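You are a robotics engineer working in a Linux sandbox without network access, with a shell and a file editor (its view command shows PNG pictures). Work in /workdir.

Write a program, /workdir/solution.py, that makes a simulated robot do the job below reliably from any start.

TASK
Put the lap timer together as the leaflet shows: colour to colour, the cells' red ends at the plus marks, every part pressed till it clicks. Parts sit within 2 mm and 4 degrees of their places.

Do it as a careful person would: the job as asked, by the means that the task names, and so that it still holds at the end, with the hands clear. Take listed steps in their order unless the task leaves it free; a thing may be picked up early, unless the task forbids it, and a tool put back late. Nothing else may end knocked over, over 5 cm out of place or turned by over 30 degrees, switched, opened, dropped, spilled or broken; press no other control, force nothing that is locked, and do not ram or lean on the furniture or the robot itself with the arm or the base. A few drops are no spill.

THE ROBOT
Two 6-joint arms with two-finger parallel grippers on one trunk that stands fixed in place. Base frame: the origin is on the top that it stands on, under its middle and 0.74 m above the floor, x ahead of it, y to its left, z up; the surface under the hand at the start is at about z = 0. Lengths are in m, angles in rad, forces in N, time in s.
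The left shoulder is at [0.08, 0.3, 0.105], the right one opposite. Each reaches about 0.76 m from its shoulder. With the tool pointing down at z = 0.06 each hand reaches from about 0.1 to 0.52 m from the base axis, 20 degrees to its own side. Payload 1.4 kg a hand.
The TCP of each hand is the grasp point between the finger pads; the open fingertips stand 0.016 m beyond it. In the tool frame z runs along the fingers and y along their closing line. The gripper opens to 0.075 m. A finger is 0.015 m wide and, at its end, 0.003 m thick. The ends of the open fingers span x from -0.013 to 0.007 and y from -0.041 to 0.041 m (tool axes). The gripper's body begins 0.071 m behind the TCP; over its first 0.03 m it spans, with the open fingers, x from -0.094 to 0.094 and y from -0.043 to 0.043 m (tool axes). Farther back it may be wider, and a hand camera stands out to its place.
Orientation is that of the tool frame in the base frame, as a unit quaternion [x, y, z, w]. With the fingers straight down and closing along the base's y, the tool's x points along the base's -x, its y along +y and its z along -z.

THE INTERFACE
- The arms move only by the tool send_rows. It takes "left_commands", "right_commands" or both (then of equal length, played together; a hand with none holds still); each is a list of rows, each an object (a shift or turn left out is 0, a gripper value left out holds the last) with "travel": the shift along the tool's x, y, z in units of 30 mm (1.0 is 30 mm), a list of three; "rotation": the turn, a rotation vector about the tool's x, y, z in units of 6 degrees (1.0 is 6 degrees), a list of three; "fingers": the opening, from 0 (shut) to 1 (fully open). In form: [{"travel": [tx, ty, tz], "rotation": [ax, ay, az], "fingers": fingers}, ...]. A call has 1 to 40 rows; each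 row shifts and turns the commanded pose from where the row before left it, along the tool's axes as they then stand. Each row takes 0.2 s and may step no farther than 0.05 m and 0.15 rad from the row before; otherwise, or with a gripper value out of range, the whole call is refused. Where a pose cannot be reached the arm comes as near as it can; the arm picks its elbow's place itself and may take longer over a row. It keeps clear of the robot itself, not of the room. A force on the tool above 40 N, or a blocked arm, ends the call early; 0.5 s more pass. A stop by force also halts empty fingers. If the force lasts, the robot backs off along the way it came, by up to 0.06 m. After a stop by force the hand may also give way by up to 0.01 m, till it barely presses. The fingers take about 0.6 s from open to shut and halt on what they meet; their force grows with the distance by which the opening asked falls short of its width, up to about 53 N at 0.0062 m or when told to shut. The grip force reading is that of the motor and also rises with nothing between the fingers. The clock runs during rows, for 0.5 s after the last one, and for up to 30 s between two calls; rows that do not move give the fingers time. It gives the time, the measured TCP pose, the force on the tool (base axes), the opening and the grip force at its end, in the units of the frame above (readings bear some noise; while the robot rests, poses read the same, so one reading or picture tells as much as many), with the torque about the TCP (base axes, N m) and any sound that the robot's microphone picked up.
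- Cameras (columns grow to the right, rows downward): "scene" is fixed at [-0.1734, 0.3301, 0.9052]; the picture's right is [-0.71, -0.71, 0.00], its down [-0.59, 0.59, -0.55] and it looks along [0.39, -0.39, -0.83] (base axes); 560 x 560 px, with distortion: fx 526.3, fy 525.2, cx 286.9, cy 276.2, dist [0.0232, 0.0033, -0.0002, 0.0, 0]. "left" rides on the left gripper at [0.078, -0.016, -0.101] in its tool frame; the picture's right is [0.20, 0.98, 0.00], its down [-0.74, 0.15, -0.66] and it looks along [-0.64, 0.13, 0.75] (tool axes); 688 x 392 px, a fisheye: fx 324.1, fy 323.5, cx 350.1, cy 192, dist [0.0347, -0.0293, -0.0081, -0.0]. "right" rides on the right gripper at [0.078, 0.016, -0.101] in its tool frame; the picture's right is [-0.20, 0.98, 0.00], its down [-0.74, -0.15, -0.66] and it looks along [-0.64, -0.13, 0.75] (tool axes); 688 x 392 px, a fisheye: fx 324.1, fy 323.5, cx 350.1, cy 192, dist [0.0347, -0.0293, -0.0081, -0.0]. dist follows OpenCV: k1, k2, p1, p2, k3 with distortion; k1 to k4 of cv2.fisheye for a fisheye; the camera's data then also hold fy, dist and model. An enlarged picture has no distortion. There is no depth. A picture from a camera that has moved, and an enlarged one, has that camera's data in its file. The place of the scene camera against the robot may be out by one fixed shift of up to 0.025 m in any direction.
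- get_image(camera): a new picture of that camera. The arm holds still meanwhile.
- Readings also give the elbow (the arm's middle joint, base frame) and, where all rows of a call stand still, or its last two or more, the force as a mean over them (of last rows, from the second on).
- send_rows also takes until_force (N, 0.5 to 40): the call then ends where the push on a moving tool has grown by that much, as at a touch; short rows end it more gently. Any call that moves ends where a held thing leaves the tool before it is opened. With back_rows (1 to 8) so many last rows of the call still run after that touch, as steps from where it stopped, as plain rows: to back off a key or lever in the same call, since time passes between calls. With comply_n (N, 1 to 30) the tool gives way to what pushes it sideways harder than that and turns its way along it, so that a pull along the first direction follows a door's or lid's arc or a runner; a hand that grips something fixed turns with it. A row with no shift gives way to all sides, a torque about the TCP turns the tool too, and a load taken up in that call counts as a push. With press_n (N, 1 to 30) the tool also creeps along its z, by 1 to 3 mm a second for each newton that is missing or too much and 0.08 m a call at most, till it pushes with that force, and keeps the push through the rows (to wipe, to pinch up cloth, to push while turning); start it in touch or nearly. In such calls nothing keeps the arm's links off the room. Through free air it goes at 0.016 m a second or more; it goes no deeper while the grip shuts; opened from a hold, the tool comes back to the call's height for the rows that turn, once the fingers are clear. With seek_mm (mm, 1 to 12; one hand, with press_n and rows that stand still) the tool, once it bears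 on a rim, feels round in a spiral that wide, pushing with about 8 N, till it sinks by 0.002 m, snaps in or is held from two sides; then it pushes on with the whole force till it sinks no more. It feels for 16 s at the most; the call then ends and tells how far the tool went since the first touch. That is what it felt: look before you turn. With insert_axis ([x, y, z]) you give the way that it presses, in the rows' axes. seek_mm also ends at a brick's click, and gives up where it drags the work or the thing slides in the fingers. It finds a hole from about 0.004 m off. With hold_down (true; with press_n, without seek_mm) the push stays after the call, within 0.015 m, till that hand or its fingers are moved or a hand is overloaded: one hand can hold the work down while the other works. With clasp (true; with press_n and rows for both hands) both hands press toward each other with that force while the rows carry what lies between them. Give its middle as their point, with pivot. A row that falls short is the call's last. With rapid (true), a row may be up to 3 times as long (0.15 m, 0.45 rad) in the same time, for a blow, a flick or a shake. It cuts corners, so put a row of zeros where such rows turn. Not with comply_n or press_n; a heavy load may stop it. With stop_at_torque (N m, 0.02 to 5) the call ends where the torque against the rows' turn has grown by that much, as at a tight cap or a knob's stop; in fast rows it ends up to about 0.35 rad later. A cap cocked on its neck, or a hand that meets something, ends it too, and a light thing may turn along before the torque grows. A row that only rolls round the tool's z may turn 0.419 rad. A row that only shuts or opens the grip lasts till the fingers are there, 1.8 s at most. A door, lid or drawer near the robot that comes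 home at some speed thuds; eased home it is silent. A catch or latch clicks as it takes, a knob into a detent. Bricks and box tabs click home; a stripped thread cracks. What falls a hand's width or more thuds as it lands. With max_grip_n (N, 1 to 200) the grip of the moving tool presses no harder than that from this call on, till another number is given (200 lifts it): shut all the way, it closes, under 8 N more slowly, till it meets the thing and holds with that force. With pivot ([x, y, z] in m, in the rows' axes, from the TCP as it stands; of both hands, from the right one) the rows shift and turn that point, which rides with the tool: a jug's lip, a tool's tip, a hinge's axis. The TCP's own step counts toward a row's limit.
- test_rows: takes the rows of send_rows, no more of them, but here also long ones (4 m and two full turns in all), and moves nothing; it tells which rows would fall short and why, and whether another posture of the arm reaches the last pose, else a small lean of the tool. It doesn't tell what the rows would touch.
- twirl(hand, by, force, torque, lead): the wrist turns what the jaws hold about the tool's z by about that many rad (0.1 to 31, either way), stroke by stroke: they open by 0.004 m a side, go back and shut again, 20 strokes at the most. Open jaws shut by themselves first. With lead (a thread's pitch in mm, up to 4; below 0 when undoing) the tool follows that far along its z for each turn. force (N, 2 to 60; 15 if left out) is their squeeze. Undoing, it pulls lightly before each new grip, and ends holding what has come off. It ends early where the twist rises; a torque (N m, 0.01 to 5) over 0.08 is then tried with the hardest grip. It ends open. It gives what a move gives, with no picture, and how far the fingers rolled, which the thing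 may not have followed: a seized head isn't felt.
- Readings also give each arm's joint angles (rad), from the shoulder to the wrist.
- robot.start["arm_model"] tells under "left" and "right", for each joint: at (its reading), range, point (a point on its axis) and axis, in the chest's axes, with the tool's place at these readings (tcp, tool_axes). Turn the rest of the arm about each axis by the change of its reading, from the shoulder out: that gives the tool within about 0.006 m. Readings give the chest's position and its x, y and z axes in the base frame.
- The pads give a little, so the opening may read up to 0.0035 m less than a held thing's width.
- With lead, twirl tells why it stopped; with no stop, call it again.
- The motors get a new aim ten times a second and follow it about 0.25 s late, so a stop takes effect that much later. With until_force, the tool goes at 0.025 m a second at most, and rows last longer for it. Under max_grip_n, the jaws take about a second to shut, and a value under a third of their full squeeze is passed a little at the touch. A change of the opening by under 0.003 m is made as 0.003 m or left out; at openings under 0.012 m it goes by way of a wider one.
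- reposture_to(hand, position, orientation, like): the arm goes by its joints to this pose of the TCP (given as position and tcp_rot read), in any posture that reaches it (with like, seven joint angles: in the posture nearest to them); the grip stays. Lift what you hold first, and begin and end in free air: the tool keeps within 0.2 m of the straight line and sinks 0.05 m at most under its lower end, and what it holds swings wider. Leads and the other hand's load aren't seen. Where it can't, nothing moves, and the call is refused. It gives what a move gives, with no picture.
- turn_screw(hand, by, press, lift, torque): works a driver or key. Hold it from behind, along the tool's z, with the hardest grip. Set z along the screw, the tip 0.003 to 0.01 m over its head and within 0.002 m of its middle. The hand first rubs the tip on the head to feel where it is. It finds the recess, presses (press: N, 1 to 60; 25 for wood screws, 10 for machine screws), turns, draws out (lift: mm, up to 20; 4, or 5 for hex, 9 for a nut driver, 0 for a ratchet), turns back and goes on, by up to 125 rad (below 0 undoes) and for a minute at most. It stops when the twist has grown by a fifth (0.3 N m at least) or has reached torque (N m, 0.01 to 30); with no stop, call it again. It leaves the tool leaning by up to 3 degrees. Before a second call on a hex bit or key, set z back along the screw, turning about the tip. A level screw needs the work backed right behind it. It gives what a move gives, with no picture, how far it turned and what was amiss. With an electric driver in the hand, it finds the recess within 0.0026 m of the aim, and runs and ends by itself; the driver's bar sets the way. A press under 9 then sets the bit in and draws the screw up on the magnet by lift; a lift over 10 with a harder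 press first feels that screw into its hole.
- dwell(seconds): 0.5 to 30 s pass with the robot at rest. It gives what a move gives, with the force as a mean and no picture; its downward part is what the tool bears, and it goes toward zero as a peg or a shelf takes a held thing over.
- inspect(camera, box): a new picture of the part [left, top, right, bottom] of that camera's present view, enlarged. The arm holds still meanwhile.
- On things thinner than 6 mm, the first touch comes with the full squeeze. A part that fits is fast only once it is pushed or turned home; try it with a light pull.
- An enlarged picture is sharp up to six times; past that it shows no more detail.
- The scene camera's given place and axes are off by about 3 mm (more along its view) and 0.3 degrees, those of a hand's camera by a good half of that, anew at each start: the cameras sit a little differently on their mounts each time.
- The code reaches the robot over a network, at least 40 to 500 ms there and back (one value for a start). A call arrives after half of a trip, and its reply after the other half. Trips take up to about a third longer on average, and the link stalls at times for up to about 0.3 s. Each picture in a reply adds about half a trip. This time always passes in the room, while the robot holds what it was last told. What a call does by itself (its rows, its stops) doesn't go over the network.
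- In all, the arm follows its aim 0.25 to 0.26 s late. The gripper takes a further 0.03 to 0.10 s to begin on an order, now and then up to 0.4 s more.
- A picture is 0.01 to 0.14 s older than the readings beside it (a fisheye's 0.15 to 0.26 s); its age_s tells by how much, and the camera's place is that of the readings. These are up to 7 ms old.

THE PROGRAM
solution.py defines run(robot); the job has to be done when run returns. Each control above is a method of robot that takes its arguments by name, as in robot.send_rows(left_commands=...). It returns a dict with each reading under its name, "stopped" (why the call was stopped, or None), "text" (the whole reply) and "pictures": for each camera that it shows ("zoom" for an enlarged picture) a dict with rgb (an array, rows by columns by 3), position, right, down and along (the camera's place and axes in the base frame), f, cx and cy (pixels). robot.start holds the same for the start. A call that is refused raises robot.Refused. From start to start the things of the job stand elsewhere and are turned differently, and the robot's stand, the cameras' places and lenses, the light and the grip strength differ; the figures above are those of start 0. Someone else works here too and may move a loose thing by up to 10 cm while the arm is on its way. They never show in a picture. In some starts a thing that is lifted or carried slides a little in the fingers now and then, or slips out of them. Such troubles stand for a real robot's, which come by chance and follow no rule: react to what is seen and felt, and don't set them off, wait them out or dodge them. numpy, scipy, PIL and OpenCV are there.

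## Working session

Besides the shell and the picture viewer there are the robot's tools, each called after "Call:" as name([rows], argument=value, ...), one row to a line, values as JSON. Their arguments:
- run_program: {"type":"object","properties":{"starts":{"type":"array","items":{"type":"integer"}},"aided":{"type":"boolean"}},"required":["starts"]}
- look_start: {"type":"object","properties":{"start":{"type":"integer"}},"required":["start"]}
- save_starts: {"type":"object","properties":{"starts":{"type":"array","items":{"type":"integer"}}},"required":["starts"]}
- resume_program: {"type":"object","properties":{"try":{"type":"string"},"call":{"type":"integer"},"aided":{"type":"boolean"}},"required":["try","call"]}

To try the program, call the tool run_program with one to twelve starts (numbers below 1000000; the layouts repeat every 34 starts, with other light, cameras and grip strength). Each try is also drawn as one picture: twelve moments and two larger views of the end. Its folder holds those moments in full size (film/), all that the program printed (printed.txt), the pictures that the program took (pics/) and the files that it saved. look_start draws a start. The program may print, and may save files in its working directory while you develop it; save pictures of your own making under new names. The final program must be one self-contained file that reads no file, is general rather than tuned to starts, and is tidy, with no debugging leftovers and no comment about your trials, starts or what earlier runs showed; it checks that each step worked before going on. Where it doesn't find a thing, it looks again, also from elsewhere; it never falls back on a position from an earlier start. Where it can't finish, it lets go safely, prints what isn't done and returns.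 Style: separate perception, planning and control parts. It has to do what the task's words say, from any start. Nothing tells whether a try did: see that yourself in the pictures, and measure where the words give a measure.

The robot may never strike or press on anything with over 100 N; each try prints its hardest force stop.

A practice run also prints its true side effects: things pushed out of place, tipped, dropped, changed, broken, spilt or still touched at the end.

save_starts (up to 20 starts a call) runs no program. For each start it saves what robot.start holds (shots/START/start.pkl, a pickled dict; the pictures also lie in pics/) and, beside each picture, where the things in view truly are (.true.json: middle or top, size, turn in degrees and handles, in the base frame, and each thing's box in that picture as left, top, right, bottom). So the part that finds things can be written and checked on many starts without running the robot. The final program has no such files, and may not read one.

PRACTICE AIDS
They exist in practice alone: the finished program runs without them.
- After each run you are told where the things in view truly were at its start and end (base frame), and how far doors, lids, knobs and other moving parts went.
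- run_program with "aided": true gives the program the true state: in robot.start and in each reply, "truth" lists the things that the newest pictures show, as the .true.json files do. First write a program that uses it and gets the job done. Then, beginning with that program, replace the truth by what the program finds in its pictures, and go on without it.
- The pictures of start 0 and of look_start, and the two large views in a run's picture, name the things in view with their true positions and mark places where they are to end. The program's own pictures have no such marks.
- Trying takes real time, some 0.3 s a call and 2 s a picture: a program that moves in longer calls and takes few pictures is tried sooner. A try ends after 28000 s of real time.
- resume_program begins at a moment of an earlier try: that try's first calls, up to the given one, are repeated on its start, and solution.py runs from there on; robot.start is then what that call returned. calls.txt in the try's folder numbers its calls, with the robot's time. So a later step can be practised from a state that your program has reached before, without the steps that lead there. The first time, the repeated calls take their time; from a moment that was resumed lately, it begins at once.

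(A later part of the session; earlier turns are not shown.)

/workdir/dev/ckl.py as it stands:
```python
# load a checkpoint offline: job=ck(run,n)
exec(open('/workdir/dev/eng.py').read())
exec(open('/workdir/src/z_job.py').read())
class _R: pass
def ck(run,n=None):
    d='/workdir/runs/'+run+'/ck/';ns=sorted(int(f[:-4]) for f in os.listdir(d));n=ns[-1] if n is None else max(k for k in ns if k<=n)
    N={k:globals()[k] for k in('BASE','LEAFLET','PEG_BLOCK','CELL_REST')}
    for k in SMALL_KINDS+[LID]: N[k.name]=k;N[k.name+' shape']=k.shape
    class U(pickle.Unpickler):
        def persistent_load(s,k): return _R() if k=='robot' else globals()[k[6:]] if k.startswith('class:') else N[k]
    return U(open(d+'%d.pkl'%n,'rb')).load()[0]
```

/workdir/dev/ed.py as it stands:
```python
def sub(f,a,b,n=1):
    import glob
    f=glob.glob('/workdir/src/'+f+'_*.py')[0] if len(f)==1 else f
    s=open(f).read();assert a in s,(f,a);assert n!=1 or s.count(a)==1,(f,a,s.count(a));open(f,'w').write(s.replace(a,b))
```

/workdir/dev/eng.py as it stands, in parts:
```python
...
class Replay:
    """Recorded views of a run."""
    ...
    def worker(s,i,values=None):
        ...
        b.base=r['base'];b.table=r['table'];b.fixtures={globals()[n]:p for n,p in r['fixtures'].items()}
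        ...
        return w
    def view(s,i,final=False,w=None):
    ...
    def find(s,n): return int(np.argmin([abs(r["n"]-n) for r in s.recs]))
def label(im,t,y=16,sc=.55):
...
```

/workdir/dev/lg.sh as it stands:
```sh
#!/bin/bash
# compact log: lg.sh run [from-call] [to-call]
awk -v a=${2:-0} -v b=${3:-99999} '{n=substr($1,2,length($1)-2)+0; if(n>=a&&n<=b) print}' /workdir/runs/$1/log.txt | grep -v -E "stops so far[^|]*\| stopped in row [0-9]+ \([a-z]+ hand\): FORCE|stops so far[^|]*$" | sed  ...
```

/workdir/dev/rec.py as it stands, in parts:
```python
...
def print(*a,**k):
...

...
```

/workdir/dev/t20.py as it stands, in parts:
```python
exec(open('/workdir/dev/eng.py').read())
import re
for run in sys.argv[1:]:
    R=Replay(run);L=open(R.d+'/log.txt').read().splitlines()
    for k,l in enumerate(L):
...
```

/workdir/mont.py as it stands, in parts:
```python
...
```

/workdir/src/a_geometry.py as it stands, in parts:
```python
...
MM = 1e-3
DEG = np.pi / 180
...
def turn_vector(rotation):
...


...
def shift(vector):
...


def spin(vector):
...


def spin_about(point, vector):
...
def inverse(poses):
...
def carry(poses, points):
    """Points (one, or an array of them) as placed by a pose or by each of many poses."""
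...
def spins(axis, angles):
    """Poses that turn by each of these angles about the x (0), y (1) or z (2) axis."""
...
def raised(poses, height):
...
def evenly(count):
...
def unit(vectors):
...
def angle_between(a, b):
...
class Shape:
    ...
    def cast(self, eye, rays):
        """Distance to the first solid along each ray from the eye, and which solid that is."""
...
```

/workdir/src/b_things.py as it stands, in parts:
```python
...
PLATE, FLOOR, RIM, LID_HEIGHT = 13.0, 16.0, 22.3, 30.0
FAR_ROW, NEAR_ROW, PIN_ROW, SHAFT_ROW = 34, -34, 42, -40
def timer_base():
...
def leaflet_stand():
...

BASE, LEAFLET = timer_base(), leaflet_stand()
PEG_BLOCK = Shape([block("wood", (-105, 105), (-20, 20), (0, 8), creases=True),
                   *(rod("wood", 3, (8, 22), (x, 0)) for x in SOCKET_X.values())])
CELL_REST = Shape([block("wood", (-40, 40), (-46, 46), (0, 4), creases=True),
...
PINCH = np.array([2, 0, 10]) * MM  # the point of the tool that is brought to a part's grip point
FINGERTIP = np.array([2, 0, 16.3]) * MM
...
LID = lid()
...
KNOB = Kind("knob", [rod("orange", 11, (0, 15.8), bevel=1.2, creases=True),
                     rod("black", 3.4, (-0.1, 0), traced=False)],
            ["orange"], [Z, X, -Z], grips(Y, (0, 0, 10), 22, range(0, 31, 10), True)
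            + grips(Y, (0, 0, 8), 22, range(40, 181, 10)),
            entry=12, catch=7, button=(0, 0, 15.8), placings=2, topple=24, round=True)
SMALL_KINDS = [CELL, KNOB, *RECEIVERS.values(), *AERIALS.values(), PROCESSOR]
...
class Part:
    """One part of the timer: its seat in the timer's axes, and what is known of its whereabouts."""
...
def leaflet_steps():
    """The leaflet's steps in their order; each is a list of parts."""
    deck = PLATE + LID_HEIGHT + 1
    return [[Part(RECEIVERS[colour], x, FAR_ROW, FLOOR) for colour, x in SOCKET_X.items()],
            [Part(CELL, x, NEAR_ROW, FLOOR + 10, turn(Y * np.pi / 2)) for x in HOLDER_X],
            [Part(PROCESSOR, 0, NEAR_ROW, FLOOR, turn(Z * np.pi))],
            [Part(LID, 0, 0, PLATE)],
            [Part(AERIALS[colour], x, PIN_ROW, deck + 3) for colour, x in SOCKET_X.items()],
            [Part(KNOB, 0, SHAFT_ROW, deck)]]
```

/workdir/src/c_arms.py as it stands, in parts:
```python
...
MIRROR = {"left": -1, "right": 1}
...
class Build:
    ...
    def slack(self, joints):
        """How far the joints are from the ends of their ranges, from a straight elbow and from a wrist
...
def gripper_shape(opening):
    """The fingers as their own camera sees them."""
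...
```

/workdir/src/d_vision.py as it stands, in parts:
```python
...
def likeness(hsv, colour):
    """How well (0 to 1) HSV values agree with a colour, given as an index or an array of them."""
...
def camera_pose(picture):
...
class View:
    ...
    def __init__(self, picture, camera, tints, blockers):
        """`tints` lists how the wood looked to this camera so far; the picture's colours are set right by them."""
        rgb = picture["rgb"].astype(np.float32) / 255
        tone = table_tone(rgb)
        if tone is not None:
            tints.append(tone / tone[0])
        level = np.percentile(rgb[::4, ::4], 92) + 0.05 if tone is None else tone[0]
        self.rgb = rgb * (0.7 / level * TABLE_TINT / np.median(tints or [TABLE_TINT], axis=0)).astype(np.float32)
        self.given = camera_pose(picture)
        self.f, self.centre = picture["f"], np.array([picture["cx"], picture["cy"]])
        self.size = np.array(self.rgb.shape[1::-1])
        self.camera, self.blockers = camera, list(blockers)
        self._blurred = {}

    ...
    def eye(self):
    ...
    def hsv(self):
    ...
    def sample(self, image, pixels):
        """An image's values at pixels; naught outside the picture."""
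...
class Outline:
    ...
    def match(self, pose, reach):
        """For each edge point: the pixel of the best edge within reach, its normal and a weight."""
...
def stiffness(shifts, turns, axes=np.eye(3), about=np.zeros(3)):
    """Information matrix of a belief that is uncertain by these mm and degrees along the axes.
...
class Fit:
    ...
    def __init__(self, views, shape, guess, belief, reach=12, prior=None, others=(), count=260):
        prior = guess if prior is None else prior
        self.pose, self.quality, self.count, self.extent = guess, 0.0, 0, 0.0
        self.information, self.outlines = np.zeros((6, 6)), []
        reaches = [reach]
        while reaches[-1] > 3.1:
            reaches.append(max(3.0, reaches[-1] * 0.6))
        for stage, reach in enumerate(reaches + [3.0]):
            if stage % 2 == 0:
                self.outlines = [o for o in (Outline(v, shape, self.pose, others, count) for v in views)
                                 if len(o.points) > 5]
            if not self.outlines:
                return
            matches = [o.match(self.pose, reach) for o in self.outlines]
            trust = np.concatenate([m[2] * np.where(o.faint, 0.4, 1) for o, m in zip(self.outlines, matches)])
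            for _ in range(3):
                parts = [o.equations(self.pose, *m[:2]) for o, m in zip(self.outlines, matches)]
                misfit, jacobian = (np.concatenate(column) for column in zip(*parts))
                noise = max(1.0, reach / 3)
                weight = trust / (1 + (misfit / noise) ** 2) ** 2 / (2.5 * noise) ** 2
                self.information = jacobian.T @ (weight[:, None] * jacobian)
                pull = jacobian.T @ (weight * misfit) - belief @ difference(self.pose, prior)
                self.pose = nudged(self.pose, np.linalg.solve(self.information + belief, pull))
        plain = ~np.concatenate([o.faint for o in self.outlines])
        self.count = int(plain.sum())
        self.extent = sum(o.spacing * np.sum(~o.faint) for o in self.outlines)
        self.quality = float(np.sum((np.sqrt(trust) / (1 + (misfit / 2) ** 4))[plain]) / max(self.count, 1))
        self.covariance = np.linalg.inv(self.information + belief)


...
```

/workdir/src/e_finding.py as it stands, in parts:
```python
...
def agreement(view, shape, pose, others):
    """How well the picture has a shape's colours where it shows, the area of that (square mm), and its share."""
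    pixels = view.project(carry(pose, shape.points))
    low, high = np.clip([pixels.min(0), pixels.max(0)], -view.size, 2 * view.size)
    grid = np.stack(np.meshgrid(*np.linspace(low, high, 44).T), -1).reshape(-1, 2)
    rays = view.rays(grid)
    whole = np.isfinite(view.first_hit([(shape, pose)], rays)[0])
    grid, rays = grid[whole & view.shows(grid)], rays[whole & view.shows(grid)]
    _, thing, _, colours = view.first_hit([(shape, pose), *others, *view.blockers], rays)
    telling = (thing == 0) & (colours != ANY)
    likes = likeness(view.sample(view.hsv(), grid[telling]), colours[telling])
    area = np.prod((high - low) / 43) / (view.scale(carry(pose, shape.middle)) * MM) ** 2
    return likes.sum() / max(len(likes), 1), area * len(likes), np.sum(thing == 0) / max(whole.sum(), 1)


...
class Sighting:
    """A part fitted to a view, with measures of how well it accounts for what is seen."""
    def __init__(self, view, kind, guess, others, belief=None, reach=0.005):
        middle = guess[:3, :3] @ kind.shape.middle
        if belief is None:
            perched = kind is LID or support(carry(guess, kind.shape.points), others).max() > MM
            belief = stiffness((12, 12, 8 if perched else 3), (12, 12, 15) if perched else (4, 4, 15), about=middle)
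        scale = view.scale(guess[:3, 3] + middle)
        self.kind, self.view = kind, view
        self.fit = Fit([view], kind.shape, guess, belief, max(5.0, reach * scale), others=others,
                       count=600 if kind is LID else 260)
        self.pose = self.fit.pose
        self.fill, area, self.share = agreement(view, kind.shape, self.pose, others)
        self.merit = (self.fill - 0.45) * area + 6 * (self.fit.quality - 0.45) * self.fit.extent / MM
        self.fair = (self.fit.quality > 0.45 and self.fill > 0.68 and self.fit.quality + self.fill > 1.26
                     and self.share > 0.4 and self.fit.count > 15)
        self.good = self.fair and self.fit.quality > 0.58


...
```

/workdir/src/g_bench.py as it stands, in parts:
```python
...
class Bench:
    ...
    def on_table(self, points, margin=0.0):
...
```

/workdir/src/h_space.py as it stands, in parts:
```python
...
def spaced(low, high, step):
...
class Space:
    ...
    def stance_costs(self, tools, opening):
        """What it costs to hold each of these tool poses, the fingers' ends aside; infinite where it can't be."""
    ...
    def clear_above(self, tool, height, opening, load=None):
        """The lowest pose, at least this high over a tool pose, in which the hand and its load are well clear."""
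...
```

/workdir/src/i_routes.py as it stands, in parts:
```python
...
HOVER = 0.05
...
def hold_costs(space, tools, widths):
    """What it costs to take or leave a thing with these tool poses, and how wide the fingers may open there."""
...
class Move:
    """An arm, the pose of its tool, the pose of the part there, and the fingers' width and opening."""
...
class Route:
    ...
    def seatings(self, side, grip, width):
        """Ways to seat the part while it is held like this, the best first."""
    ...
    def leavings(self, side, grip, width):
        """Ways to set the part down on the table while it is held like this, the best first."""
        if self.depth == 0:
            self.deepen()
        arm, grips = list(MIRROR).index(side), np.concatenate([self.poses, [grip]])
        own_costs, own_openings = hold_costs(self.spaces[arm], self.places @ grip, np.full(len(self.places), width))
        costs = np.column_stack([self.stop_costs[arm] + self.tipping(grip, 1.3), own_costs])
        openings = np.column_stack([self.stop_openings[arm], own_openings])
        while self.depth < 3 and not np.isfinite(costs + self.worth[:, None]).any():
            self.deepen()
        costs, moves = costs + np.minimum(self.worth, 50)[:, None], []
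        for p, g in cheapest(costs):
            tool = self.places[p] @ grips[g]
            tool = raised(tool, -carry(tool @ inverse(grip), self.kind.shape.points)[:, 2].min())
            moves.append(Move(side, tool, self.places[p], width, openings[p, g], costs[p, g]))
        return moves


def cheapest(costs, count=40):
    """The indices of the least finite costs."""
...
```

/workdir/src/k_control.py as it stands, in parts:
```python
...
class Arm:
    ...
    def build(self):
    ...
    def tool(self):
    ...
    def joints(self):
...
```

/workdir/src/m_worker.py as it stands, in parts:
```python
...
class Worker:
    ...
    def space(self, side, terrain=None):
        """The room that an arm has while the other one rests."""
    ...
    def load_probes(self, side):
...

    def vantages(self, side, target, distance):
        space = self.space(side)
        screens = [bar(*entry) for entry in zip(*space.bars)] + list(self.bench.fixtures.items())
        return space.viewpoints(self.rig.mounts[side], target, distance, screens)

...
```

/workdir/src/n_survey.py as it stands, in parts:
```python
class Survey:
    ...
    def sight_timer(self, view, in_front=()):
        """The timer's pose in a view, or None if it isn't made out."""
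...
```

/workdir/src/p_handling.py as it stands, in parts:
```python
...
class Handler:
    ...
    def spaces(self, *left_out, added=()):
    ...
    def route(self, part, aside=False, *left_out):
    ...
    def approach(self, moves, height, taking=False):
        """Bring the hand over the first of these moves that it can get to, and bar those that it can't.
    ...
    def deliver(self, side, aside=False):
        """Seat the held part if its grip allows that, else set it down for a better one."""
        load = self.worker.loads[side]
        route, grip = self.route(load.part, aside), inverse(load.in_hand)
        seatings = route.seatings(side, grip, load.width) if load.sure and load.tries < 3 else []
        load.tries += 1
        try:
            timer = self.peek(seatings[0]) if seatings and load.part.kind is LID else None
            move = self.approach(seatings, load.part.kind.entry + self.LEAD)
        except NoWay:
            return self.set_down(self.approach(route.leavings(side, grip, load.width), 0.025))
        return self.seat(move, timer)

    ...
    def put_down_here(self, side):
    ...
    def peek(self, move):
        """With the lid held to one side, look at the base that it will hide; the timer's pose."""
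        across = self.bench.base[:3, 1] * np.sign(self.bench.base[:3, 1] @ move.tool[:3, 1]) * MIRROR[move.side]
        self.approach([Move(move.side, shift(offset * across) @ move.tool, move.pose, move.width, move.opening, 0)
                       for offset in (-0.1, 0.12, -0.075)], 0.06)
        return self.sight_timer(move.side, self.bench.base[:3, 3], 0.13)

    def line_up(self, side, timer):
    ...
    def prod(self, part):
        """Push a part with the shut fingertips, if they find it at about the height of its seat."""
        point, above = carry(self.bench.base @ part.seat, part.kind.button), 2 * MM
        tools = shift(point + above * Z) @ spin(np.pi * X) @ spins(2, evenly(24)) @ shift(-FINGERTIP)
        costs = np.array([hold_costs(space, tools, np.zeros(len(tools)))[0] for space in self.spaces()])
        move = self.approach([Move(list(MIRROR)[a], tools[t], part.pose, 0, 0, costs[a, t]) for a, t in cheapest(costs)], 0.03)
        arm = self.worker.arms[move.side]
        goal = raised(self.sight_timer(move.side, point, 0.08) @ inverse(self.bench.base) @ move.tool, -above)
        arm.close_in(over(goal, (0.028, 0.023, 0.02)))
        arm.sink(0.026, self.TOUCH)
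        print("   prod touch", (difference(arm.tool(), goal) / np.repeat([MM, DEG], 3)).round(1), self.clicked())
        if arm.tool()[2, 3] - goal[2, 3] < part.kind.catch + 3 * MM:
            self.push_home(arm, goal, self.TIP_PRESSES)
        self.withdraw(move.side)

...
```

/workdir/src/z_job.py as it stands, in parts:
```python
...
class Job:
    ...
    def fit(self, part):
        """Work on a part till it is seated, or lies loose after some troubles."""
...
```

View /workdir/runs/023_start10/film.png

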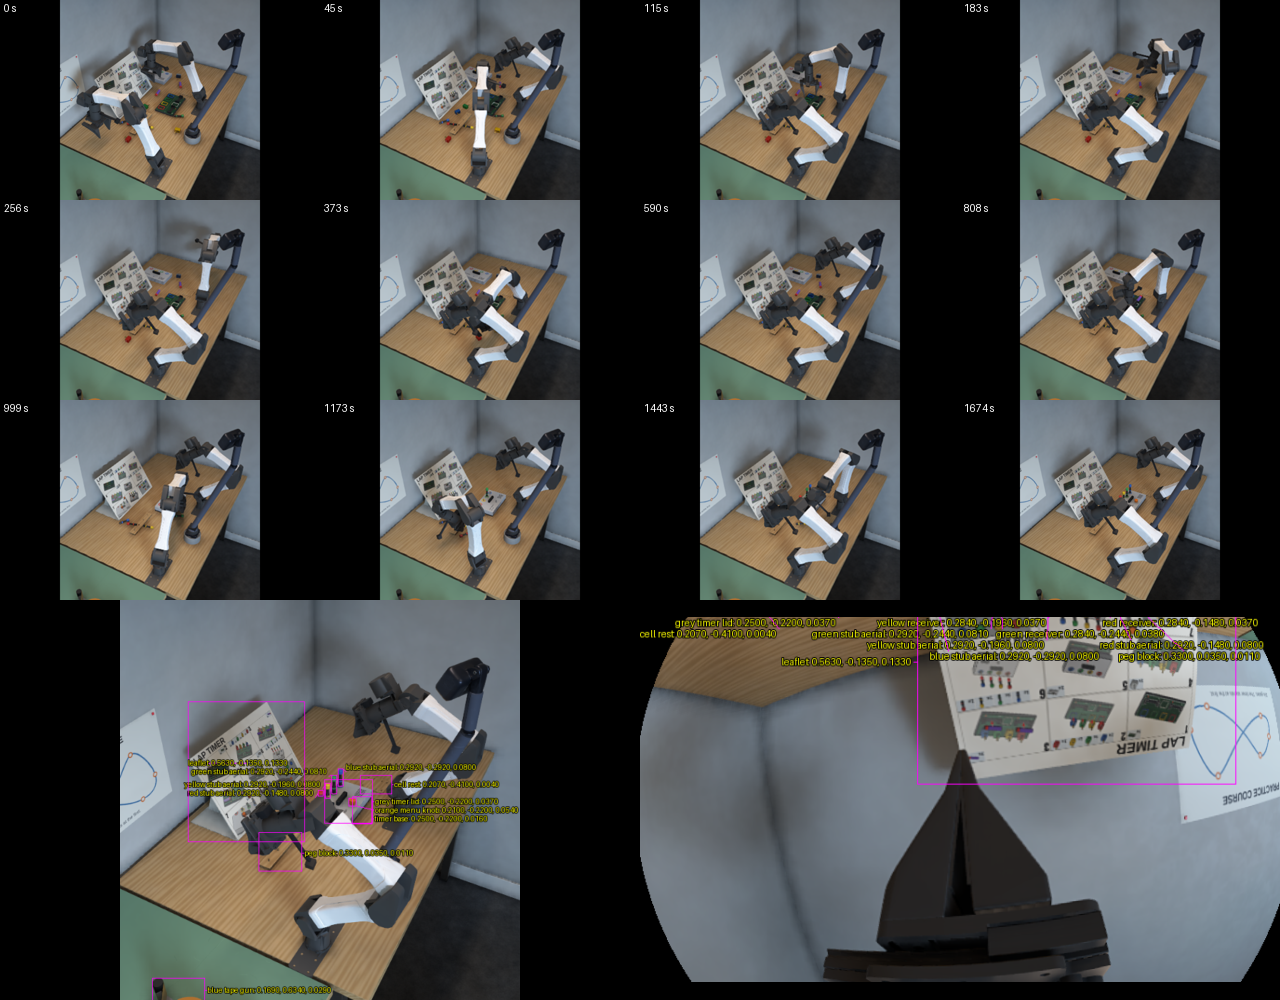

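```bash
cd /workdir; cat > /tmp/d2.py <<'EOF'
exec(open('/workdir/dev/ckl.py').read())
job=ck('023_start10',830);h=job.handler;w=job.worker
print(w.link.clicks,w.link.pops,[ (p.kind.name,p.state) for p in job.bench.parts],w.barred)
for part in job.bench.parts[7:12]:
    point, above = carry(job.bench.base @ part.seat, part.kind.button), 2 * MM
    tools = shift(point + above * Z) @ spin(np.pi * X) @ spins(2, evenly(24)) @ shift(-FINGERTIP)
    costs = np.array([hold_costs(space, tools, np.zeros(len(tools)))[0] for space in h.spaces()])
    print(part.kind.name,point,costs.round(1))
    sp=h.spaces()[1];print(sp.build.slack(sp.build.joints(tools)).round(2),sp.build.slack(sp.build.joints(raised(tools,HOVER))).round(2))
EOF
python /tmp/d2.py;  W=170 dev/lg.sh 023_start10 560 600 | grep -v "send_rows\|test_rows"
```

```text
13 2 [('red receiver', 'seated'), ('yellow receiver', 'seated'), ('green receiver', 'seated'), ('blue receiver', 'seated'), ('cell', 'seated'), ('cell', 'seated'), ('processor', 'seated'), ('lid', 'seated'), ('red aerial', 'seated'), ('yellow aerial', 'seated'), ('green aerial', 'seated'), ('blue aerial', 'seated'), ('knob', 'loose')] {'left': [], 'right': []}
lid [ 0.251 -0.221  0.061] [[inf inf inf inf inf inf inf inf inf inf inf inf inf inf inf inf inf inf inf inf inf inf inf inf]
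 [inf inf inf 0.3 0.3 0.3 0.3 inf inf inf inf inf inf inf inf inf inf inf 0.3 inf inf inf inf inf]]
[-0.6  -0.29  0.01  0.29  0.35  0.36  0.37  0.37  0.38  0.38  0.38  0.38  0.38  0.38  0.37  0.37  0.36  0.35  0.29  0.01 -0.29 -0.61 -0.95 -0.94] [-0.61 -0.29  0.01  0.13  0.15  0.16  0.17  0.17  0.18  0.18  0.18  0.18  0.18  0.17  0.17  0.17  0.16  0.15  0.13  0.01 -0.29 -0.61 -0.95 -0.94]
red aerial [ 0.293 -0.149  0.113] [[inf inf inf inf inf inf inf inf inf inf inf inf inf inf inf inf inf inf inf inf inf inf inf inf]
 [inf inf inf inf inf inf inf inf inf inf inf inf inf inf inf inf inf inf inf inf inf inf inf inf]]
[-0.44 -0.14  0.14  0.17  0.17  0.17  0.16  0.16  0.16  0.15  0.15  0.15  0.16  0.16  0.17  0.17  0.17  0.17  0.04 -0.24 -0.54 -0.85 -1.05 -0.74] [-0.44 -0.14 -0.03 -0.03 -0.03 -0.04 -0.04 -0.05 -0.05 -0.05 -0.06 -0.05 -0.05 -0.04 -0.04 -0.03 -0.03 -0.03 -0.03 -0.24 -0.54 -0.85 -1.05 -0.74]
yellow aerial [ 0.293 -0.197  0.113] [[inf inf inf inf inf inf inf inf inf inf inf inf inf inf inf inf inf inf inf inf inf inf inf inf]
 [inf inf inf inf inf inf inf inf inf inf inf inf inf inf inf inf inf inf inf inf inf inf inf inf]]
[-0.61 -0.3  -0.01  0.17  0.17  0.17  0.17  0.17  0.17  0.17  0.17  0.17  0.17  0.17  0.17  0.17  0.17  0.17  0.16 -0.05 -0.35 -0.66 -0.98 -0.92] [-0.61 -0.3  -0.04 -0.03 -0.03 -0.03 -0.03 -0.03 -0.03 -0.04 -0.04 -0.04 -0.04 -0.03 -0.03 -0.03 -0.03 -0.03 -0.03 -0.05 -0.35 -0.66 -0.98 -0.92]
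green aerial [ 0.293 -0.245  0.113] [[inf inf inf inf inf inf inf inf inf inf inf inf inf inf inf inf inf inf inf inf inf inf inf inf]
 [inf inf inf inf inf inf inf inf inf inf inf inf inf inf inf inf inf inf inf inf inf inf inf inf]]
[-0.82 -0.51 -0.2   0.08  0.16  0.17  0.17  0.17  0.17  0.17  0.17  0.17  0.17  0.17  0.17  0.17  0.17  0.17  0.16  0.15 -0.13 -0.43 -0.75 -1.07] [-0.83 -0.51 -0.21 -0.04 -0.04 -0.03 -0.03 -0.03 -0.03 -0.03 -0.03 -0.03 -0.03 -0.03 -0.03 -0.03 -0.03 -0.03 -0.04 -0.04 -0.13 -0.43 -0.75 -1.07]
blue aerial [ 0.293 -0.293  0.113] [[inf inf inf inf inf inf inf inf inf inf inf inf inf inf inf inf inf inf inf inf inf inf inf inf]
 [inf inf inf inf inf inf inf inf inf inf inf inf inf inf inf inf inf inf inf inf inf inf inf inf]]
[-1.07 -0.75 -0.43 -0.13  0.15  0.16  0.16  0.17  0.17  0.17  0.17  0.17  0.17  0.17  0.17  0.17  0.17  0.17  0.16  0.15  0.1  -0.19 -0.5  -0.82] [-1.08 -0.75 -0.44 -0.13 -0.05 -0.04 -0.03 -0.03 -0.03 -0.03 -0.03 -0.03 -0.03 -0.03 -0.03 -0.03 -0.03 -0.03 -0.04 -0.04 -0.05 -0.19 -0.5  -0.82]
[560] in hand 723 723 q0.82 f0.95 [0.5 0.5 -0.3 -0.3 0. 0.]
[561] timer 0.9 525 [1.7 -0.2 0.3 0. -0.1 0.1] [0.1 0.14 0.25 0.21 0.19 0.05]
[561] off by [-2.6 0.8 0.8 -0.1 0.1 -0.]
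[565] above [1.2 0.6 13.1 0.2 -0.2 0.2]
[566] touch [-0.4 0.6 0.4 0.3 -0.2 0.3] False
[567] press 10 [-0.9 0.8 0.5 0.1 -0.2 0.5] True
[569] == red aerial loose t 1116 cpu 232
[576] examine red aerial [935, 938, 957, 936, -234, -233, -299] q0.85 f0.97 [-0.4 -3.3 5.3 0.3 11.2 2.1]
[576] take red aerial left cost 6.7 tool [0.355 0.074 0.029] [0.015 -0. -1.] w 0.014 0.028
[584] sank False [0.2 -0.2 0.6 -0.1 0.2 0.2] width 0.0125
[586] in hand 511 511 q0.72 f0.92 [0.4 -0.5 0.1 0. -0.1 0.]
[586] == red aerial held t 1144 cpu 237
[589] set down left cost 6.6 tool [0.25 0.094 0.018] [-0.212 0.001 -0.977] up [0.999 0. 0.04]
[592] == red aerial loose t 1158 cpu 239
[596] examine red aerial [721, 723, 721, 65, 264, -600, -413] q0.85 f0.93 [-1.3 1.4 -2.3 0.8 -0.5 -0.2]
[596] take red aerial left cost 3.7 tool [0.275 0.14 0.019] [-0.666 -0. -0.746] w 0.018 0.032
```

```bash
cd /workdir; cat > dev/t21.py <<'EOF'
exec(open('/workdir/dev/eng.py').read())
import re
for run in sys.argv[1:]:
    R=Replay(run);L=open(R.d+'/log.txt').read().splitlines()
    for k,l in enumerate(L):
        m=re.match(r'\[(\d+)\]\s+in hand (-?\d+) (-?\d+) q(\S+) f(\S+) \[(.*)\]',l)
        if not m or m.group(2)==m.group(3): continue
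        i=R.find(int(m.group(1)));w=R.worker(i);[R.view(j) for j in range(max(0,i-3),i)];view=R.view(i,w=w);side=view.name
        arm,load=w.arms[side],w.loads[side];kind, tool = load.part.kind, arm.tool()
        if kind is LID: continue
        pose, pinch = tool @ load.in_hand, carry(tool, PINCH)
        def sight(angle, slip, play=3, swing=10):
            guess = spin_about(pinch, angle * DEG * tool[:3, 1]) @ shift(tool[:3, :3] @ slip) @ pose
            belief = stiffness((play, min(play, 2), play), (1.5, swing, 1.5), tool[:3, :3], pinch - guess[:3, 3])
            return Sighting(view, kind, guess, [], belief, 0.004)
        st=sight(0,0*X,1.2,2);b=max((sight(a,0*X) for a in (0,-12,12)),key=lambda s:s.merit)
        def d(s):
            c=inverse(tool)@s.pose@inverse(load.in_hand);return '%3d q%.2f f%.2f n%3d sd%.1f sh%s rot%5.1f'%(s.merit,s.fit.quality,s.fill,s.fit.count,np.sqrt(tool[:3,1]@s.fit.covariance[3:,3:]@tool[:3,1])/DEG,((carry(c,PINCH)-PINCH)/MM).round(1)[[0,2]],turn_vector(c)[1]/DEG)
        if abs(turn_vector(inverse(tool)@b.pose@inverse(load.in_hand))[1])>2.5*DEG: print(run[1:],m.group(1),kind.name,'| st',d(st),'| best',d(b),'ax%.0f'%(angle_between(-pose[:3,2],pinch-view.eye)/DEG))
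EOF
python dev/t21.py 022_start1 022_start11 022_start8 022_start20 > /tmp/a.txt & python dev/t21.py 023_start6 023_start10 023_start13 023_start16 > /tmp/b.txt; wait; cat /tmp/a.txt /tmp/b.txt | tr -s ' '
```

```text
22_start1 102 red receiver | st 840 q0.71 f0.96 n 80 sd0.4 sh[-0.8 0.4] rot -0.4 | best 976 q0.91 f0.97 n 75 sd0.4 sh[-1. 0.4] rot 2.7 ax142
22_start11 166 red receiver | st 421 q0.59 f0.85 n 80 sd0.5 sh[-0.1 0.4] rot -1.0 | best 580 q0.76 f0.88 n 82 sd0.4 sh[-1.1 1.8] rot 3.2 ax43
22_start11 582 processor | st 648 q0.64 f0.96 n114 sd0.8 sh[0.5 0.3] rot 0.5 | best 691 q0.67 f0.92 n122 sd0.2 sh[-0.1 1.1] rot 4.7 ax92
22_start11 602 processor | st 626 q0.61 f0.95 n121 sd0.7 sh[0.4 0.7] rot 0.1 | best 685 q0.69 f0.90 n119 sd0.2 sh[0.8 0.2] rot 4.6 ax93
22_start11 622 processor | st 645 q0.63 f0.96 n121 sd0.7 sh[-0.3 0.5] rot 0.2 | best 711 q0.69 f0.92 n123 sd0.2 sh[-0.6 1.2] rot 5.0 ax93
22_start11 642 processor | st 608 q0.60 f0.95 n120 sd0.8 sh[-0.3 0.5] rot 0.7 | best 662 q0.66 f0.91 n119 sd0.2 sh[-0.4 0.5] rot 4.8 ax92
22_start11 662 processor | st 626 q0.62 f0.95 n114 sd0.8 sh[0.6 0.6] rot -0.4 | best 699 q0.69 f0.91 n119 sd0.2 sh[0.8 0.9] rot 5.0 ax93
22_start11 684 processor | st 545 q0.54 f0.97 n126 sd1.1 sh[ 0.5 -0.2] rot 0.6 | best 599 q0.59 f0.92 n125 sd0.2 sh[ 0.4 -0.5] rot 4.1 ax94
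22_start11 704 processor | st 497 q0.49 f0.97 n127 sd0.9 sh[0.3 0.7] rot -0.4 | best 541 q0.54 f0.93 n125 sd0.2 sh[ 0.8 -0.4] rot 3.8 ax93
22_start11 901 red aerial | st 157 q0.30 f0.85 n 74 sd1.6 sh[-0.4 -0.2] rot 0.1 | best 575 q0.73 f0.96 n 72 sd0.7 sh[-1.4 0.3] rot 5.0 ax123
22_start8 315 cell | st 824 q0.70 f0.93 n 92 sd1.3 sh[-0.6 -0.4] rot 1.0 | best 989 q0.86 f0.94 n 91 sd1.2 sh[-1.4 0.6] rot 2.8 ax103
22_start8 377 processor | st 762 q0.74 f0.95 n117 sd0.7 sh[-0.4 -0.1] rot 0.9 | best 791 q0.74 f0.94 n121 sd0.2 sh[-1. 0.1] rot 3.4 ax93
22_start20 470 processor | st 420 q0.46 f0.94 n122 sd0.8 sh[0.5 0. ] rot -0.3 | best 631 q0.61 f0.94 n121 sd0.2 sh[1.4 0.2] rot 3.4 ax94
22_start20 594 red aerial | st 259 q0.60 f0.84 n 48 sd0.4 sh[-0.6 -0.1] rot -0.2 | best 265 q0.69 f0.93 n 29 sd8.4 sh[0.2 0.8] rot 11.6 ax13
23_start6 539 yellow aerial | st 124 q0.39 f0.79 n 47 sd0.7 sh[0.3 0.5] rot 0.4 | best 173 q0.48 f0.86 n 30 sd9.0 sh[0.7 1.6] rot 9.2 ax14
23_start10 204 green receiver | st 768 q0.84 f0.91 n 90 sd0.4 sh[-0.6 1.1] rot -0.5 | best 814 q0.88 f0.92 n 88 sd0.4 sh[-1.5 1.6] rot 3.8 ax44
23_start10 255 blue receiver | st 523 q0.58 f0.93 n 87 sd0.4 sh[-0.1 -0.2] rot 0.4 | best 625 q0.70 f0.92 n 88 sd0.5 sh[-0.1 -1. ] rot 2.6 ax34
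23_start10 712 yellow aerial | st 115 q0.35 f0.81 n 42 sd2.0 sh[0.2 0.3] rot -0.1 | best 189 q0.51 f0.88 n 29 sd8.6 sh[0.8 1.2] rot 9.1 ax13
23_start10 757 yellow aerial | st 190 q0.47 f0.83 n 52 sd0.5 sh[ 0. -0.3] rot -0.5 | best 231 q0.58 f0.91 n 32 sd8.4 sh[1.1 0.1] rot 10.9 ax13
23_start10 841 knob | st 293 q0.56 f0.93 n102 sd1.5 sh[-0. -0.5] rot -0.1 | best 377 q0.78 f0.90 n104 sd1.8 sh[ 2. -3.9] rot -3.9 ax35
23_start16 172 yellow receiver | st 220 q0.40 f0.84 n 81 sd1.3 sh[-1.1 -0.4] rot -0.2 | best 506 q0.75 f0.97 n 76 sd1.2 sh[-0.2 0.8] rot 12.1 ax17
```

```bash
cd /workdir; cat > /tmp/e5.py <<'EOF'
exec(open('/workdir/dev/ed.py').read())
sub('p', '''        across = self.bench.base[:3, 1] * np.sign(self.bench.base[:3, 1] @ move.tool[:3, 1]) * MIRROR[move.side]
        self.approach([Move(move.side, shift(offset * across) @ move.tool, move.pose, move.width, move.opening, 0)
                       for offset in (-0.1, 0.12, -0.075)], 0.06)
        return self.sight_timer(move.side, self.bench.base[:3, 3], 0.13)
''', '''        side, base = move.side, self.bench.base
        offsets = np.array(list(itertools.product(spaced(-0.16, 0.16, 0.04), spaced(-0.2, 0.2, 0.025), (0.06, 0.1))))
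        tools = np.array([shift(base[:3, :3] @ offset) for offset in offsets]) @ move.tool
        shares = self.worker.shares_in_view(side, tools, carry(base, BOARD_SPOTS))
        costs = self.worker.space(side).stance_costs(tools, move.width) + 12 * np.linalg.norm(offsets, axis=1) - 3 * shares
        try:
            self.approach([Move(side, tools[i], move.pose, move.width, move.opening, costs[i])
                           for i, in cheapest(np.where(shares > 0.35, costs, np.inf))], 0)
        except NoWay:
            return base
        self.worker.barred[side].append(self.worker.arms[side].tool())
        return self.sight_timer(side, base[:3, 3], 0.13)
''')
sub('m', '''    def vantages(self''', '''    def shares_in_view(self, side, tools, points):
        """For each pose of the tool, the share of these points that its camera would see past the fingers and their load."""
        mount, load = self.rig.mounts[side], self.loads[side]
        rays = unit(carry(inverse(tools), points).reshape(-1, 3) - mount[:3, 3])
        slopes = rays @ mount[:3, :3]
        seen = (np.abs(slopes[:, :2]) < slopes[:, 2:] * (1.3, 0.62)).all(1)
        for shape, pose in ((gripper_shape(load.width), np.eye(4)), (load.part.kind.shape, load.in_hand)):
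            seen &= np.isinf(shape.cast(carry(inverse(pose), mount[:3, 3]), rays @ pose[:3, :3])[0])
        return seen.reshape(len(tools), -1).mean(1)

    def vantages(self''')
sub('b', '''BASE, LEAFLET = timer_base(), leaflet_stand()
''', '''BASE, LEAFLET = timer_base(), leaflet_stand()
BOARD_SPOTS = np.array(list(itertools.product(range(-90, 91, 30), range(-60, 61, 20), [RIM]))) * MM
''')
sub('i', '''        own_costs, own_openings = hold_costs(self.spaces[arm], self.places @ grip, np.full(len(self.places), width))
''', '''        own_tools = raised(self.places @ grip, 3 * MM)
        own_costs, own_openings = hold_costs(self.spaces[arm], own_tools, np.full(len(own_tools), width))
''')
sub('p', '''        load.tries += 1
        try:''', '''        load.tries += 1
        if load.tries > 6:
            return self.put_down_here(side)
        try:''')
sub('p', '''        point, above = carry(self.bench.base @ part.seat, part.kind.button), 2 * MM
        tools = shift(point + above * Z) @ spin(np.pi * X) @ spins(2, evenly(24)) @ shift(-FINGERTIP)
''', '''        point, above = carry(self.bench.base @ part.seat, part.kind.button), 3 * MM
        frames = (spins(2, evenly(24))[:, None] @ spins(1, np.array([-24, -12, 0, 12, 24]) * DEG)).reshape(-1, 4, 4)
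        tools = shift(point + above * Z) @ spin(np.pi * X) @ frames @ shift(-FINGERTIP)
''')
sub('d', '''        self.given = camera_pose(picture)
''', '''        self.burnt = (picture["rgb"] > 245).sum(2) > 1
        self.given = camera_pose(picture)
''')
sub('e', '''    likes = likeness(view.sample(view.hsv(), grid[telling]), colours[telling])
''', '''    likes = likeness(view.sample(view.hsv(), grid[telling]), colours[telling])
    likes = np.maximum(likes, 0.8 * view.sample(view.burnt, grid[telling]))
''')
sub('b', '''entry=12, catch=7, button=(0, 0, 15.8)''', '''entry=10, catch=5, button=(0, 0, 15.8)''')
sub('b', '''[Part(KNOB, 0, SHAFT_ROW, deck)]]''', '''[Part(KNOB, 0, SHAFT_ROW, deck + 2)]]''')
sub('d', '''        self.information, self.outlines = np.zeros((6, 6)), []
''', '''        self.information, self.covariance, self.outlines = np.zeros((6, 6)), np.linalg.inv(belief), []
''')
sub('p', '''            return Sighting(view, kind, guess, [], belief, 0.004)
''', '''            sighting = Sighting(view, kind, guess, [], belief, 0.004)
            if tool[:3, 1] @ sighting.fit.covariance[3:, 3:] @ tool[:3, 1] > (3.5 * DEG) ** 2:
                sighting.merit = -np.inf  # seen end on, the part doesn't tell how it has swung
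            return sighting
''')
EOF
python /tmp/e5.py; cat > /tmp/d3.py <<'EOF'
exec(open('/workdir/dev/ckl.py').read())
for run,n in (('023_start13',620),('022_start11',785),('023_start6',420),('023_start10',490),('023_start16',530)):
    job=ck(run,n);h=job.handler;w=job.worker
    side=[s for s in w.loads if w.loads[s]]
    if not side: print(run,'no load');continue
    side=side[0];load=w.loads[side];route=h.route(load.part);grip=inverse(load.in_hand)
    mv=route.seatings(side,grip,load.width)
    if not mv: print(run,'no seatings');continue
    def app(moves,height):
        print(run,mv[0].tool[2,:3],[(((m.tool-mv[0].tool)[:3,3]).round(3),round(m.cost,2),w.shares_in_view(side,m.tool[None],carry(job.bench.base,BOARD_SPOTS))[0].round(2),w.space(side).clear_above(m.tool,0,m.width,w.load_probes(side)) is not None) for m in moves[:3]],len(moves));raise NoWay
    h.approach=app;t=time.time();h.peek(mv[0]);print(time.time()-t)
job=ck('023_start6',563);h=job.handler;w=job.worker
load=w.loads['left'];route=h.route(load.part);grip=inverse(load.in_hand)
ms=route.leavings('left',grip,load.width);print(len(ms),[ (m.tool[:3,3],round(m.cost,1)) for m in ms[:3]])
job=ck('023_start10',830);h=job.handler;w=job.worker
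for part in job.bench.parts[7:12]:
    def app(moves,height): print(part.kind.name,len(moves),[(m.side,m.tool[:3,2],round(m.cost,2)) for m in moves[:2]]);raise NoWay
    h.approach=app
    try: h.prod(part)
    except NoWay: pass
EOF
python /tmp/d3.py
```

```text
023_start13 [-0.338 -0.004 -0.941] [(array([-0.2 , -0.08,  0.06]), np.float64(0.11), np.float64(0.86), True), (array([-0.175, -0.04 ,  0.06 ]), np.float64(0.25), np.float64(0.67), True), (array([-0.175, -0.08 ,  0.06 ]), np.float64(0.28), np.float64(0.71), True)] 33
0.6305437088012695
022_start11 [ 0.006  0.001 -1.   ] [(array([-0.2  , -0.039,  0.06 ]), np.float64(-0.38), np.float64(1.0), True), (array([ 0.174, -0.121,  0.06 ]), np.float64(-0.18), np.float64(0.98), True), (array([ 0.175, -0.081,  0.06 ]), np.float64(-0.18), np.float64(0.92), True)] 40
0.6440126895904541
023_start6 [-0.173  0.005 -0.985] [(array([-0.2  , -0.042,  0.06 ]), np.float64(-0.33), np.float64(0.96), True), (array([-0.199, -0.082,  0.06 ]), np.float64(-0.32), np.float64(1.0), True), (array([-0.175, -0.041,  0.06 ]), np.float64(-0.24), np.float64(0.84), True)] 39
0.5599744319915771
023_start10 [-0.344  0.006 -0.939] [(array([ 0.175, -0.12 ,  0.06 ]), np.float64(0.11), np.float64(0.94), False), (array([ 0.175, -0.08 ,  0.06 ]), np.float64(0.34), np.float64(0.76), True), (array([ 0.15, -0.12,  0.06]), np.float64(0.62), np.float64(0.67), True)] 15
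0.6334855556488037
023_start16 [-0.5   -0.005 -0.866] [(array([ 0.175, -0.16 ,  0.06 ]), np.float64(0.42), np.float64(0.86), False), (array([ 0.15, -0.12,  0.06]), np.float64(0.58), np.float64(0.61), True), (array([ 0.15, -0.16,  0.06]), np.float64(0.59), np.float64(0.71), True)] 24
0.518502950668335
40 [(array([0.46 , 0.212, 0.015]), np.float64(5.8)), (array([0.46 , 0.292, 0.015]), np.float64(6.1)), (array([0.469, 0.294, 0.015]), np.float64(6.3))]
lid 40 [('right', array([ 0.18 , -0.104, -0.978]), np.float64(0.04)), ('right', array([ 0.352, -0.203, -0.914]), np.float64(0.17))]
red aerial 25 [('right', array([ 0.104,  0.18 , -0.978]), np.float64(0.04)), ('right', array([ 0.147,  0.147, -0.978]), np.float64(0.04))]
yellow aerial 24 [('right', array([ 0.104,  0.18 , -0.978]), np.float64(0.04)), ('right', array([ 0.147,  0.147, -0.978]), np.float64(0.04))]
green aerial 22 [('right', array([ 0.104,  0.18 , -0.978]), np.float64(0.04)), ('right', array([ 0.147,  0.147, -0.978]), np.float64(0.04))]
blue aerial 21 [('right', array([ 0.147, -0.147, -0.978]), np.float64(0.04)), ('right', array([ 0.104,  0.18 , -0.978]), np.float64(0.04))]
```

```bash
cd /workdir; cat > /tmp/e6.py <<'EOF'
exec(open('/workdir/dev/ed.py').read())
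sub('p', '''        costs = self.worker.space(side).stance_costs(tools, move.width) + 12 * np.linalg.norm(offsets, axis=1) - 3 * shares
''', '''        costs = (self.worker.space(side).stance_costs(tools, move.width) + 12 * np.linalg.norm(offsets, axis=1)
                 - 4 * np.minimum(shares, 0.55))
''')
EOF
python /tmp/e6.py; python /tmp/d3.py | head -10 | sed 's/np.float64//g;s/array//g'; python dev/t21.py 023_start10 | tr -s ' ' | head -3; cat > /tmp/d4.py <<'EOF'
exec(open('/workdir/dev/eng.py').read())
R=Replay('023_start13')
for n in (273,277,330,345):
    i=R.find(n);w=R.worker(i);[R.view(j) for j in range(i-4,i)];v=R.view(i,w=w);p=w.bench.parts[1]
    pose=p.pose if p.state!='held' else w.arms['left'].tool()@w.loads['left'].in_hand
    s=Sighting(v,p.kind,pose,[]);print(n,s.fit.quality,s.fill,v.burnt.mean())
EOF
python /tmp/d4.py
```

```text
023_start13 [-0.338 -0.004 -0.941] [(([-0.15, -0.04,  0.06]), (-0.13), (0.53), True), (([-0.15, -0.08,  0.06]), (-0.04), (0.57), True), (([-0.175, -0.04 ,  0.06 ]), (0.07), (0.67), True)] 33
0.6311972141265869
022_start11 [ 0.006  0.001 -1.   ] [(([ 0.1  , -0.081,  0.06 ]), (-0.5), (0.55), True), (([-0.125, -0.039,  0.06 ]), (-0.41), (0.57), True), (([ 0.125, -0.041,  0.06 ]), (-0.31), (0.53), True)] 40
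0.5582988262176514
023_start6 [-0.173  0.005 -0.985] [(([-0.15 , -0.001,  0.06 ]), (-0.26), (0.61), True), (([-0.15 , -0.041,  0.06 ]), (-0.2), (0.71), True), (([-0.149, -0.081,  0.06 ]), (-0.04), (0.71), True)] 39
0.7261044979095459
023_start10 [-0.344  0.006 -0.939] [(([ 0.15, -0.08,  0.06]), (0.16), (0.53), True), (([ 0.175, -0.04 ,  0.06 ]), (0.17), (0.55), True), (([ 0.125, -0.12 ,  0.06 ]), (0.18), (0.57), True)] 15
0.5480256080627441
023_start16 [-0.5   -0.005 -0.866] [(([ 0.15, -0.12,  0.06]), (0.21), (0.61), True), (([-0.175, -0.08 ,  0.06 ]), (0.22), (0.55), True), (([ 0.125, -0.12 ,  0.06 ]), (0.24), (0.49), True)] 24
0.6725811958312988
23_start10 204 green receiver | st 768 q0.84 f0.91 n 90 sd0.4 sh[-0.6 1.1] rot -0.5 | best 814 q0.88 f0.92 n 88 sd0.4 sh[-1.5 1.6] rot 3.8 ax44
23_start10 255 blue receiver | st 523 q0.58 f0.93 n 87 sd0.4 sh[-0.1 -0.2] rot 0.4 | best 625 q0.70 f0.92 n 88 sd0.5 sh[-0.1 -1. ] rot 2.6 ax34
23_start10 712 yellow aerial | st 115 q0.35 f0.81 n 42 sd2.0 sh[0.2 0.3] rot -0.1 | best 189 q0.51 f0.88 n 29 sd8.6 sh[0.8 1.2] rot 9.1 ax13
273 0.9775967541761453 0.8066264824676701 0.023236800297458084
277 0.9010835570100603 0.6747611424376133 0.015597535830178475
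330 0.330904067016069 0.5393942069021468 0.008454739048134126
345 0.7520703975346091 0.6543494272543133 0.02949863101676582
```

```bash
cd /workdir; cat > /tmp/e7.py <<'EOF'
exec(open('/workdir/dev/ed.py').read())
sub('e', '''        self.fair = (self.fit.quality > 0.45 and self.fill > 0.68 and self.fit.quality + self.fill > 1.26
                     and self.share > 0.4 and self.fit.count > 15)
        self.good = self.fair and self.fit.quality > 0.58
''', '''        self.fair = (self.fit.quality > 0.45 and self.fill > 0.6 and self.fit.quality + self.fill > 1.26
                     and self.share > 0.4 and self.fit.count > 15)
        self.good = self.fair and self.fit.quality > 0.58 and self.fill > 0.68
''')
sub('d', '''(picture["rgb"] > 245)''', '''(picture["rgb"] > 240)''')
EOF
python /tmp/e7.py; python - <<'EOF'
import glob,json,re
known=('receiver','cell','processor','lid','aerial','knob','peg block','timer base','leaflet')
for s in range(40):
    seen={}
    for f in glob.glob(f'/workdir/shots/{s}/**/*.true.json',recursive=True):
        d=json.load(open(f));d=d if isinstance(d,list) else d.get('things',d)
        for t in d:
            if not any(k in t['name'] for k in known): seen[t['name']]=(t.get('centre') or t.get('middle') or t.get('top'),t.get('size'))
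    if seen: print(s,seen)
EOF
grep -ho "; [a-z ]* middle \[[^]]*\]" runs/0[12]*/*.txt 2>/dev/null | grep -v "receiver\|cell\|processor\|lid\|aerial\|knob\|peg block\|timer base\|leaflet" | sort | uniq | head; ls runs/023_start10
```

```text
calls.txt
ck
film
film.png
log.txt
pics
printed.txt
solution.py
start.pkl
views.pkl
```

```bash
cd /workdir; ls runs/023_start10/film | head -20; ls shots/10 shots/10/* | head; python - <<'EOF'
exec(open('/workdir/dev/ckl.py').read())
ims=[]
for run in ('023_start10','023_start6','023_start13','023_start16','022_start1','022_start8','022_start11','022_start20'):
    b=ck(run).bench
    im=np.zeros(b.wood.shape+(3,),np.uint8);im[b.wood]=(60,130,190);im[~b.wood&b.on_table(b.SPOTS)]=(255,255,255);im[(b.doubt>0.5)&~b.wood&b.on_table(b.SPOTS)]=(255,100,100)
    im=cv2.resize(im[::-1,::-1],None,fx=3,fy=3,interpolation=cv2.INTER_NEAREST);ims.append(label(im,run))
cv2.imwrite('/workdir/v/wood.png',np.vstack([np.hstack(ims[k:k+2]) for k in range(0,8,2)]))
EOF
```

```text
00_0s.png
01_45s.png
02_115s.png
03_183s.png
04_256s.png
05_373s.png
06_590s.png
07_808s.png
08_999s.png
09_1173s.png
10_1443s.png
11_1674s.png
shots/10/start.pkl

shots/10:
pics
start.pkl

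shots/10/pics:
000_left.json
000_left.png
000_left.true.json
```

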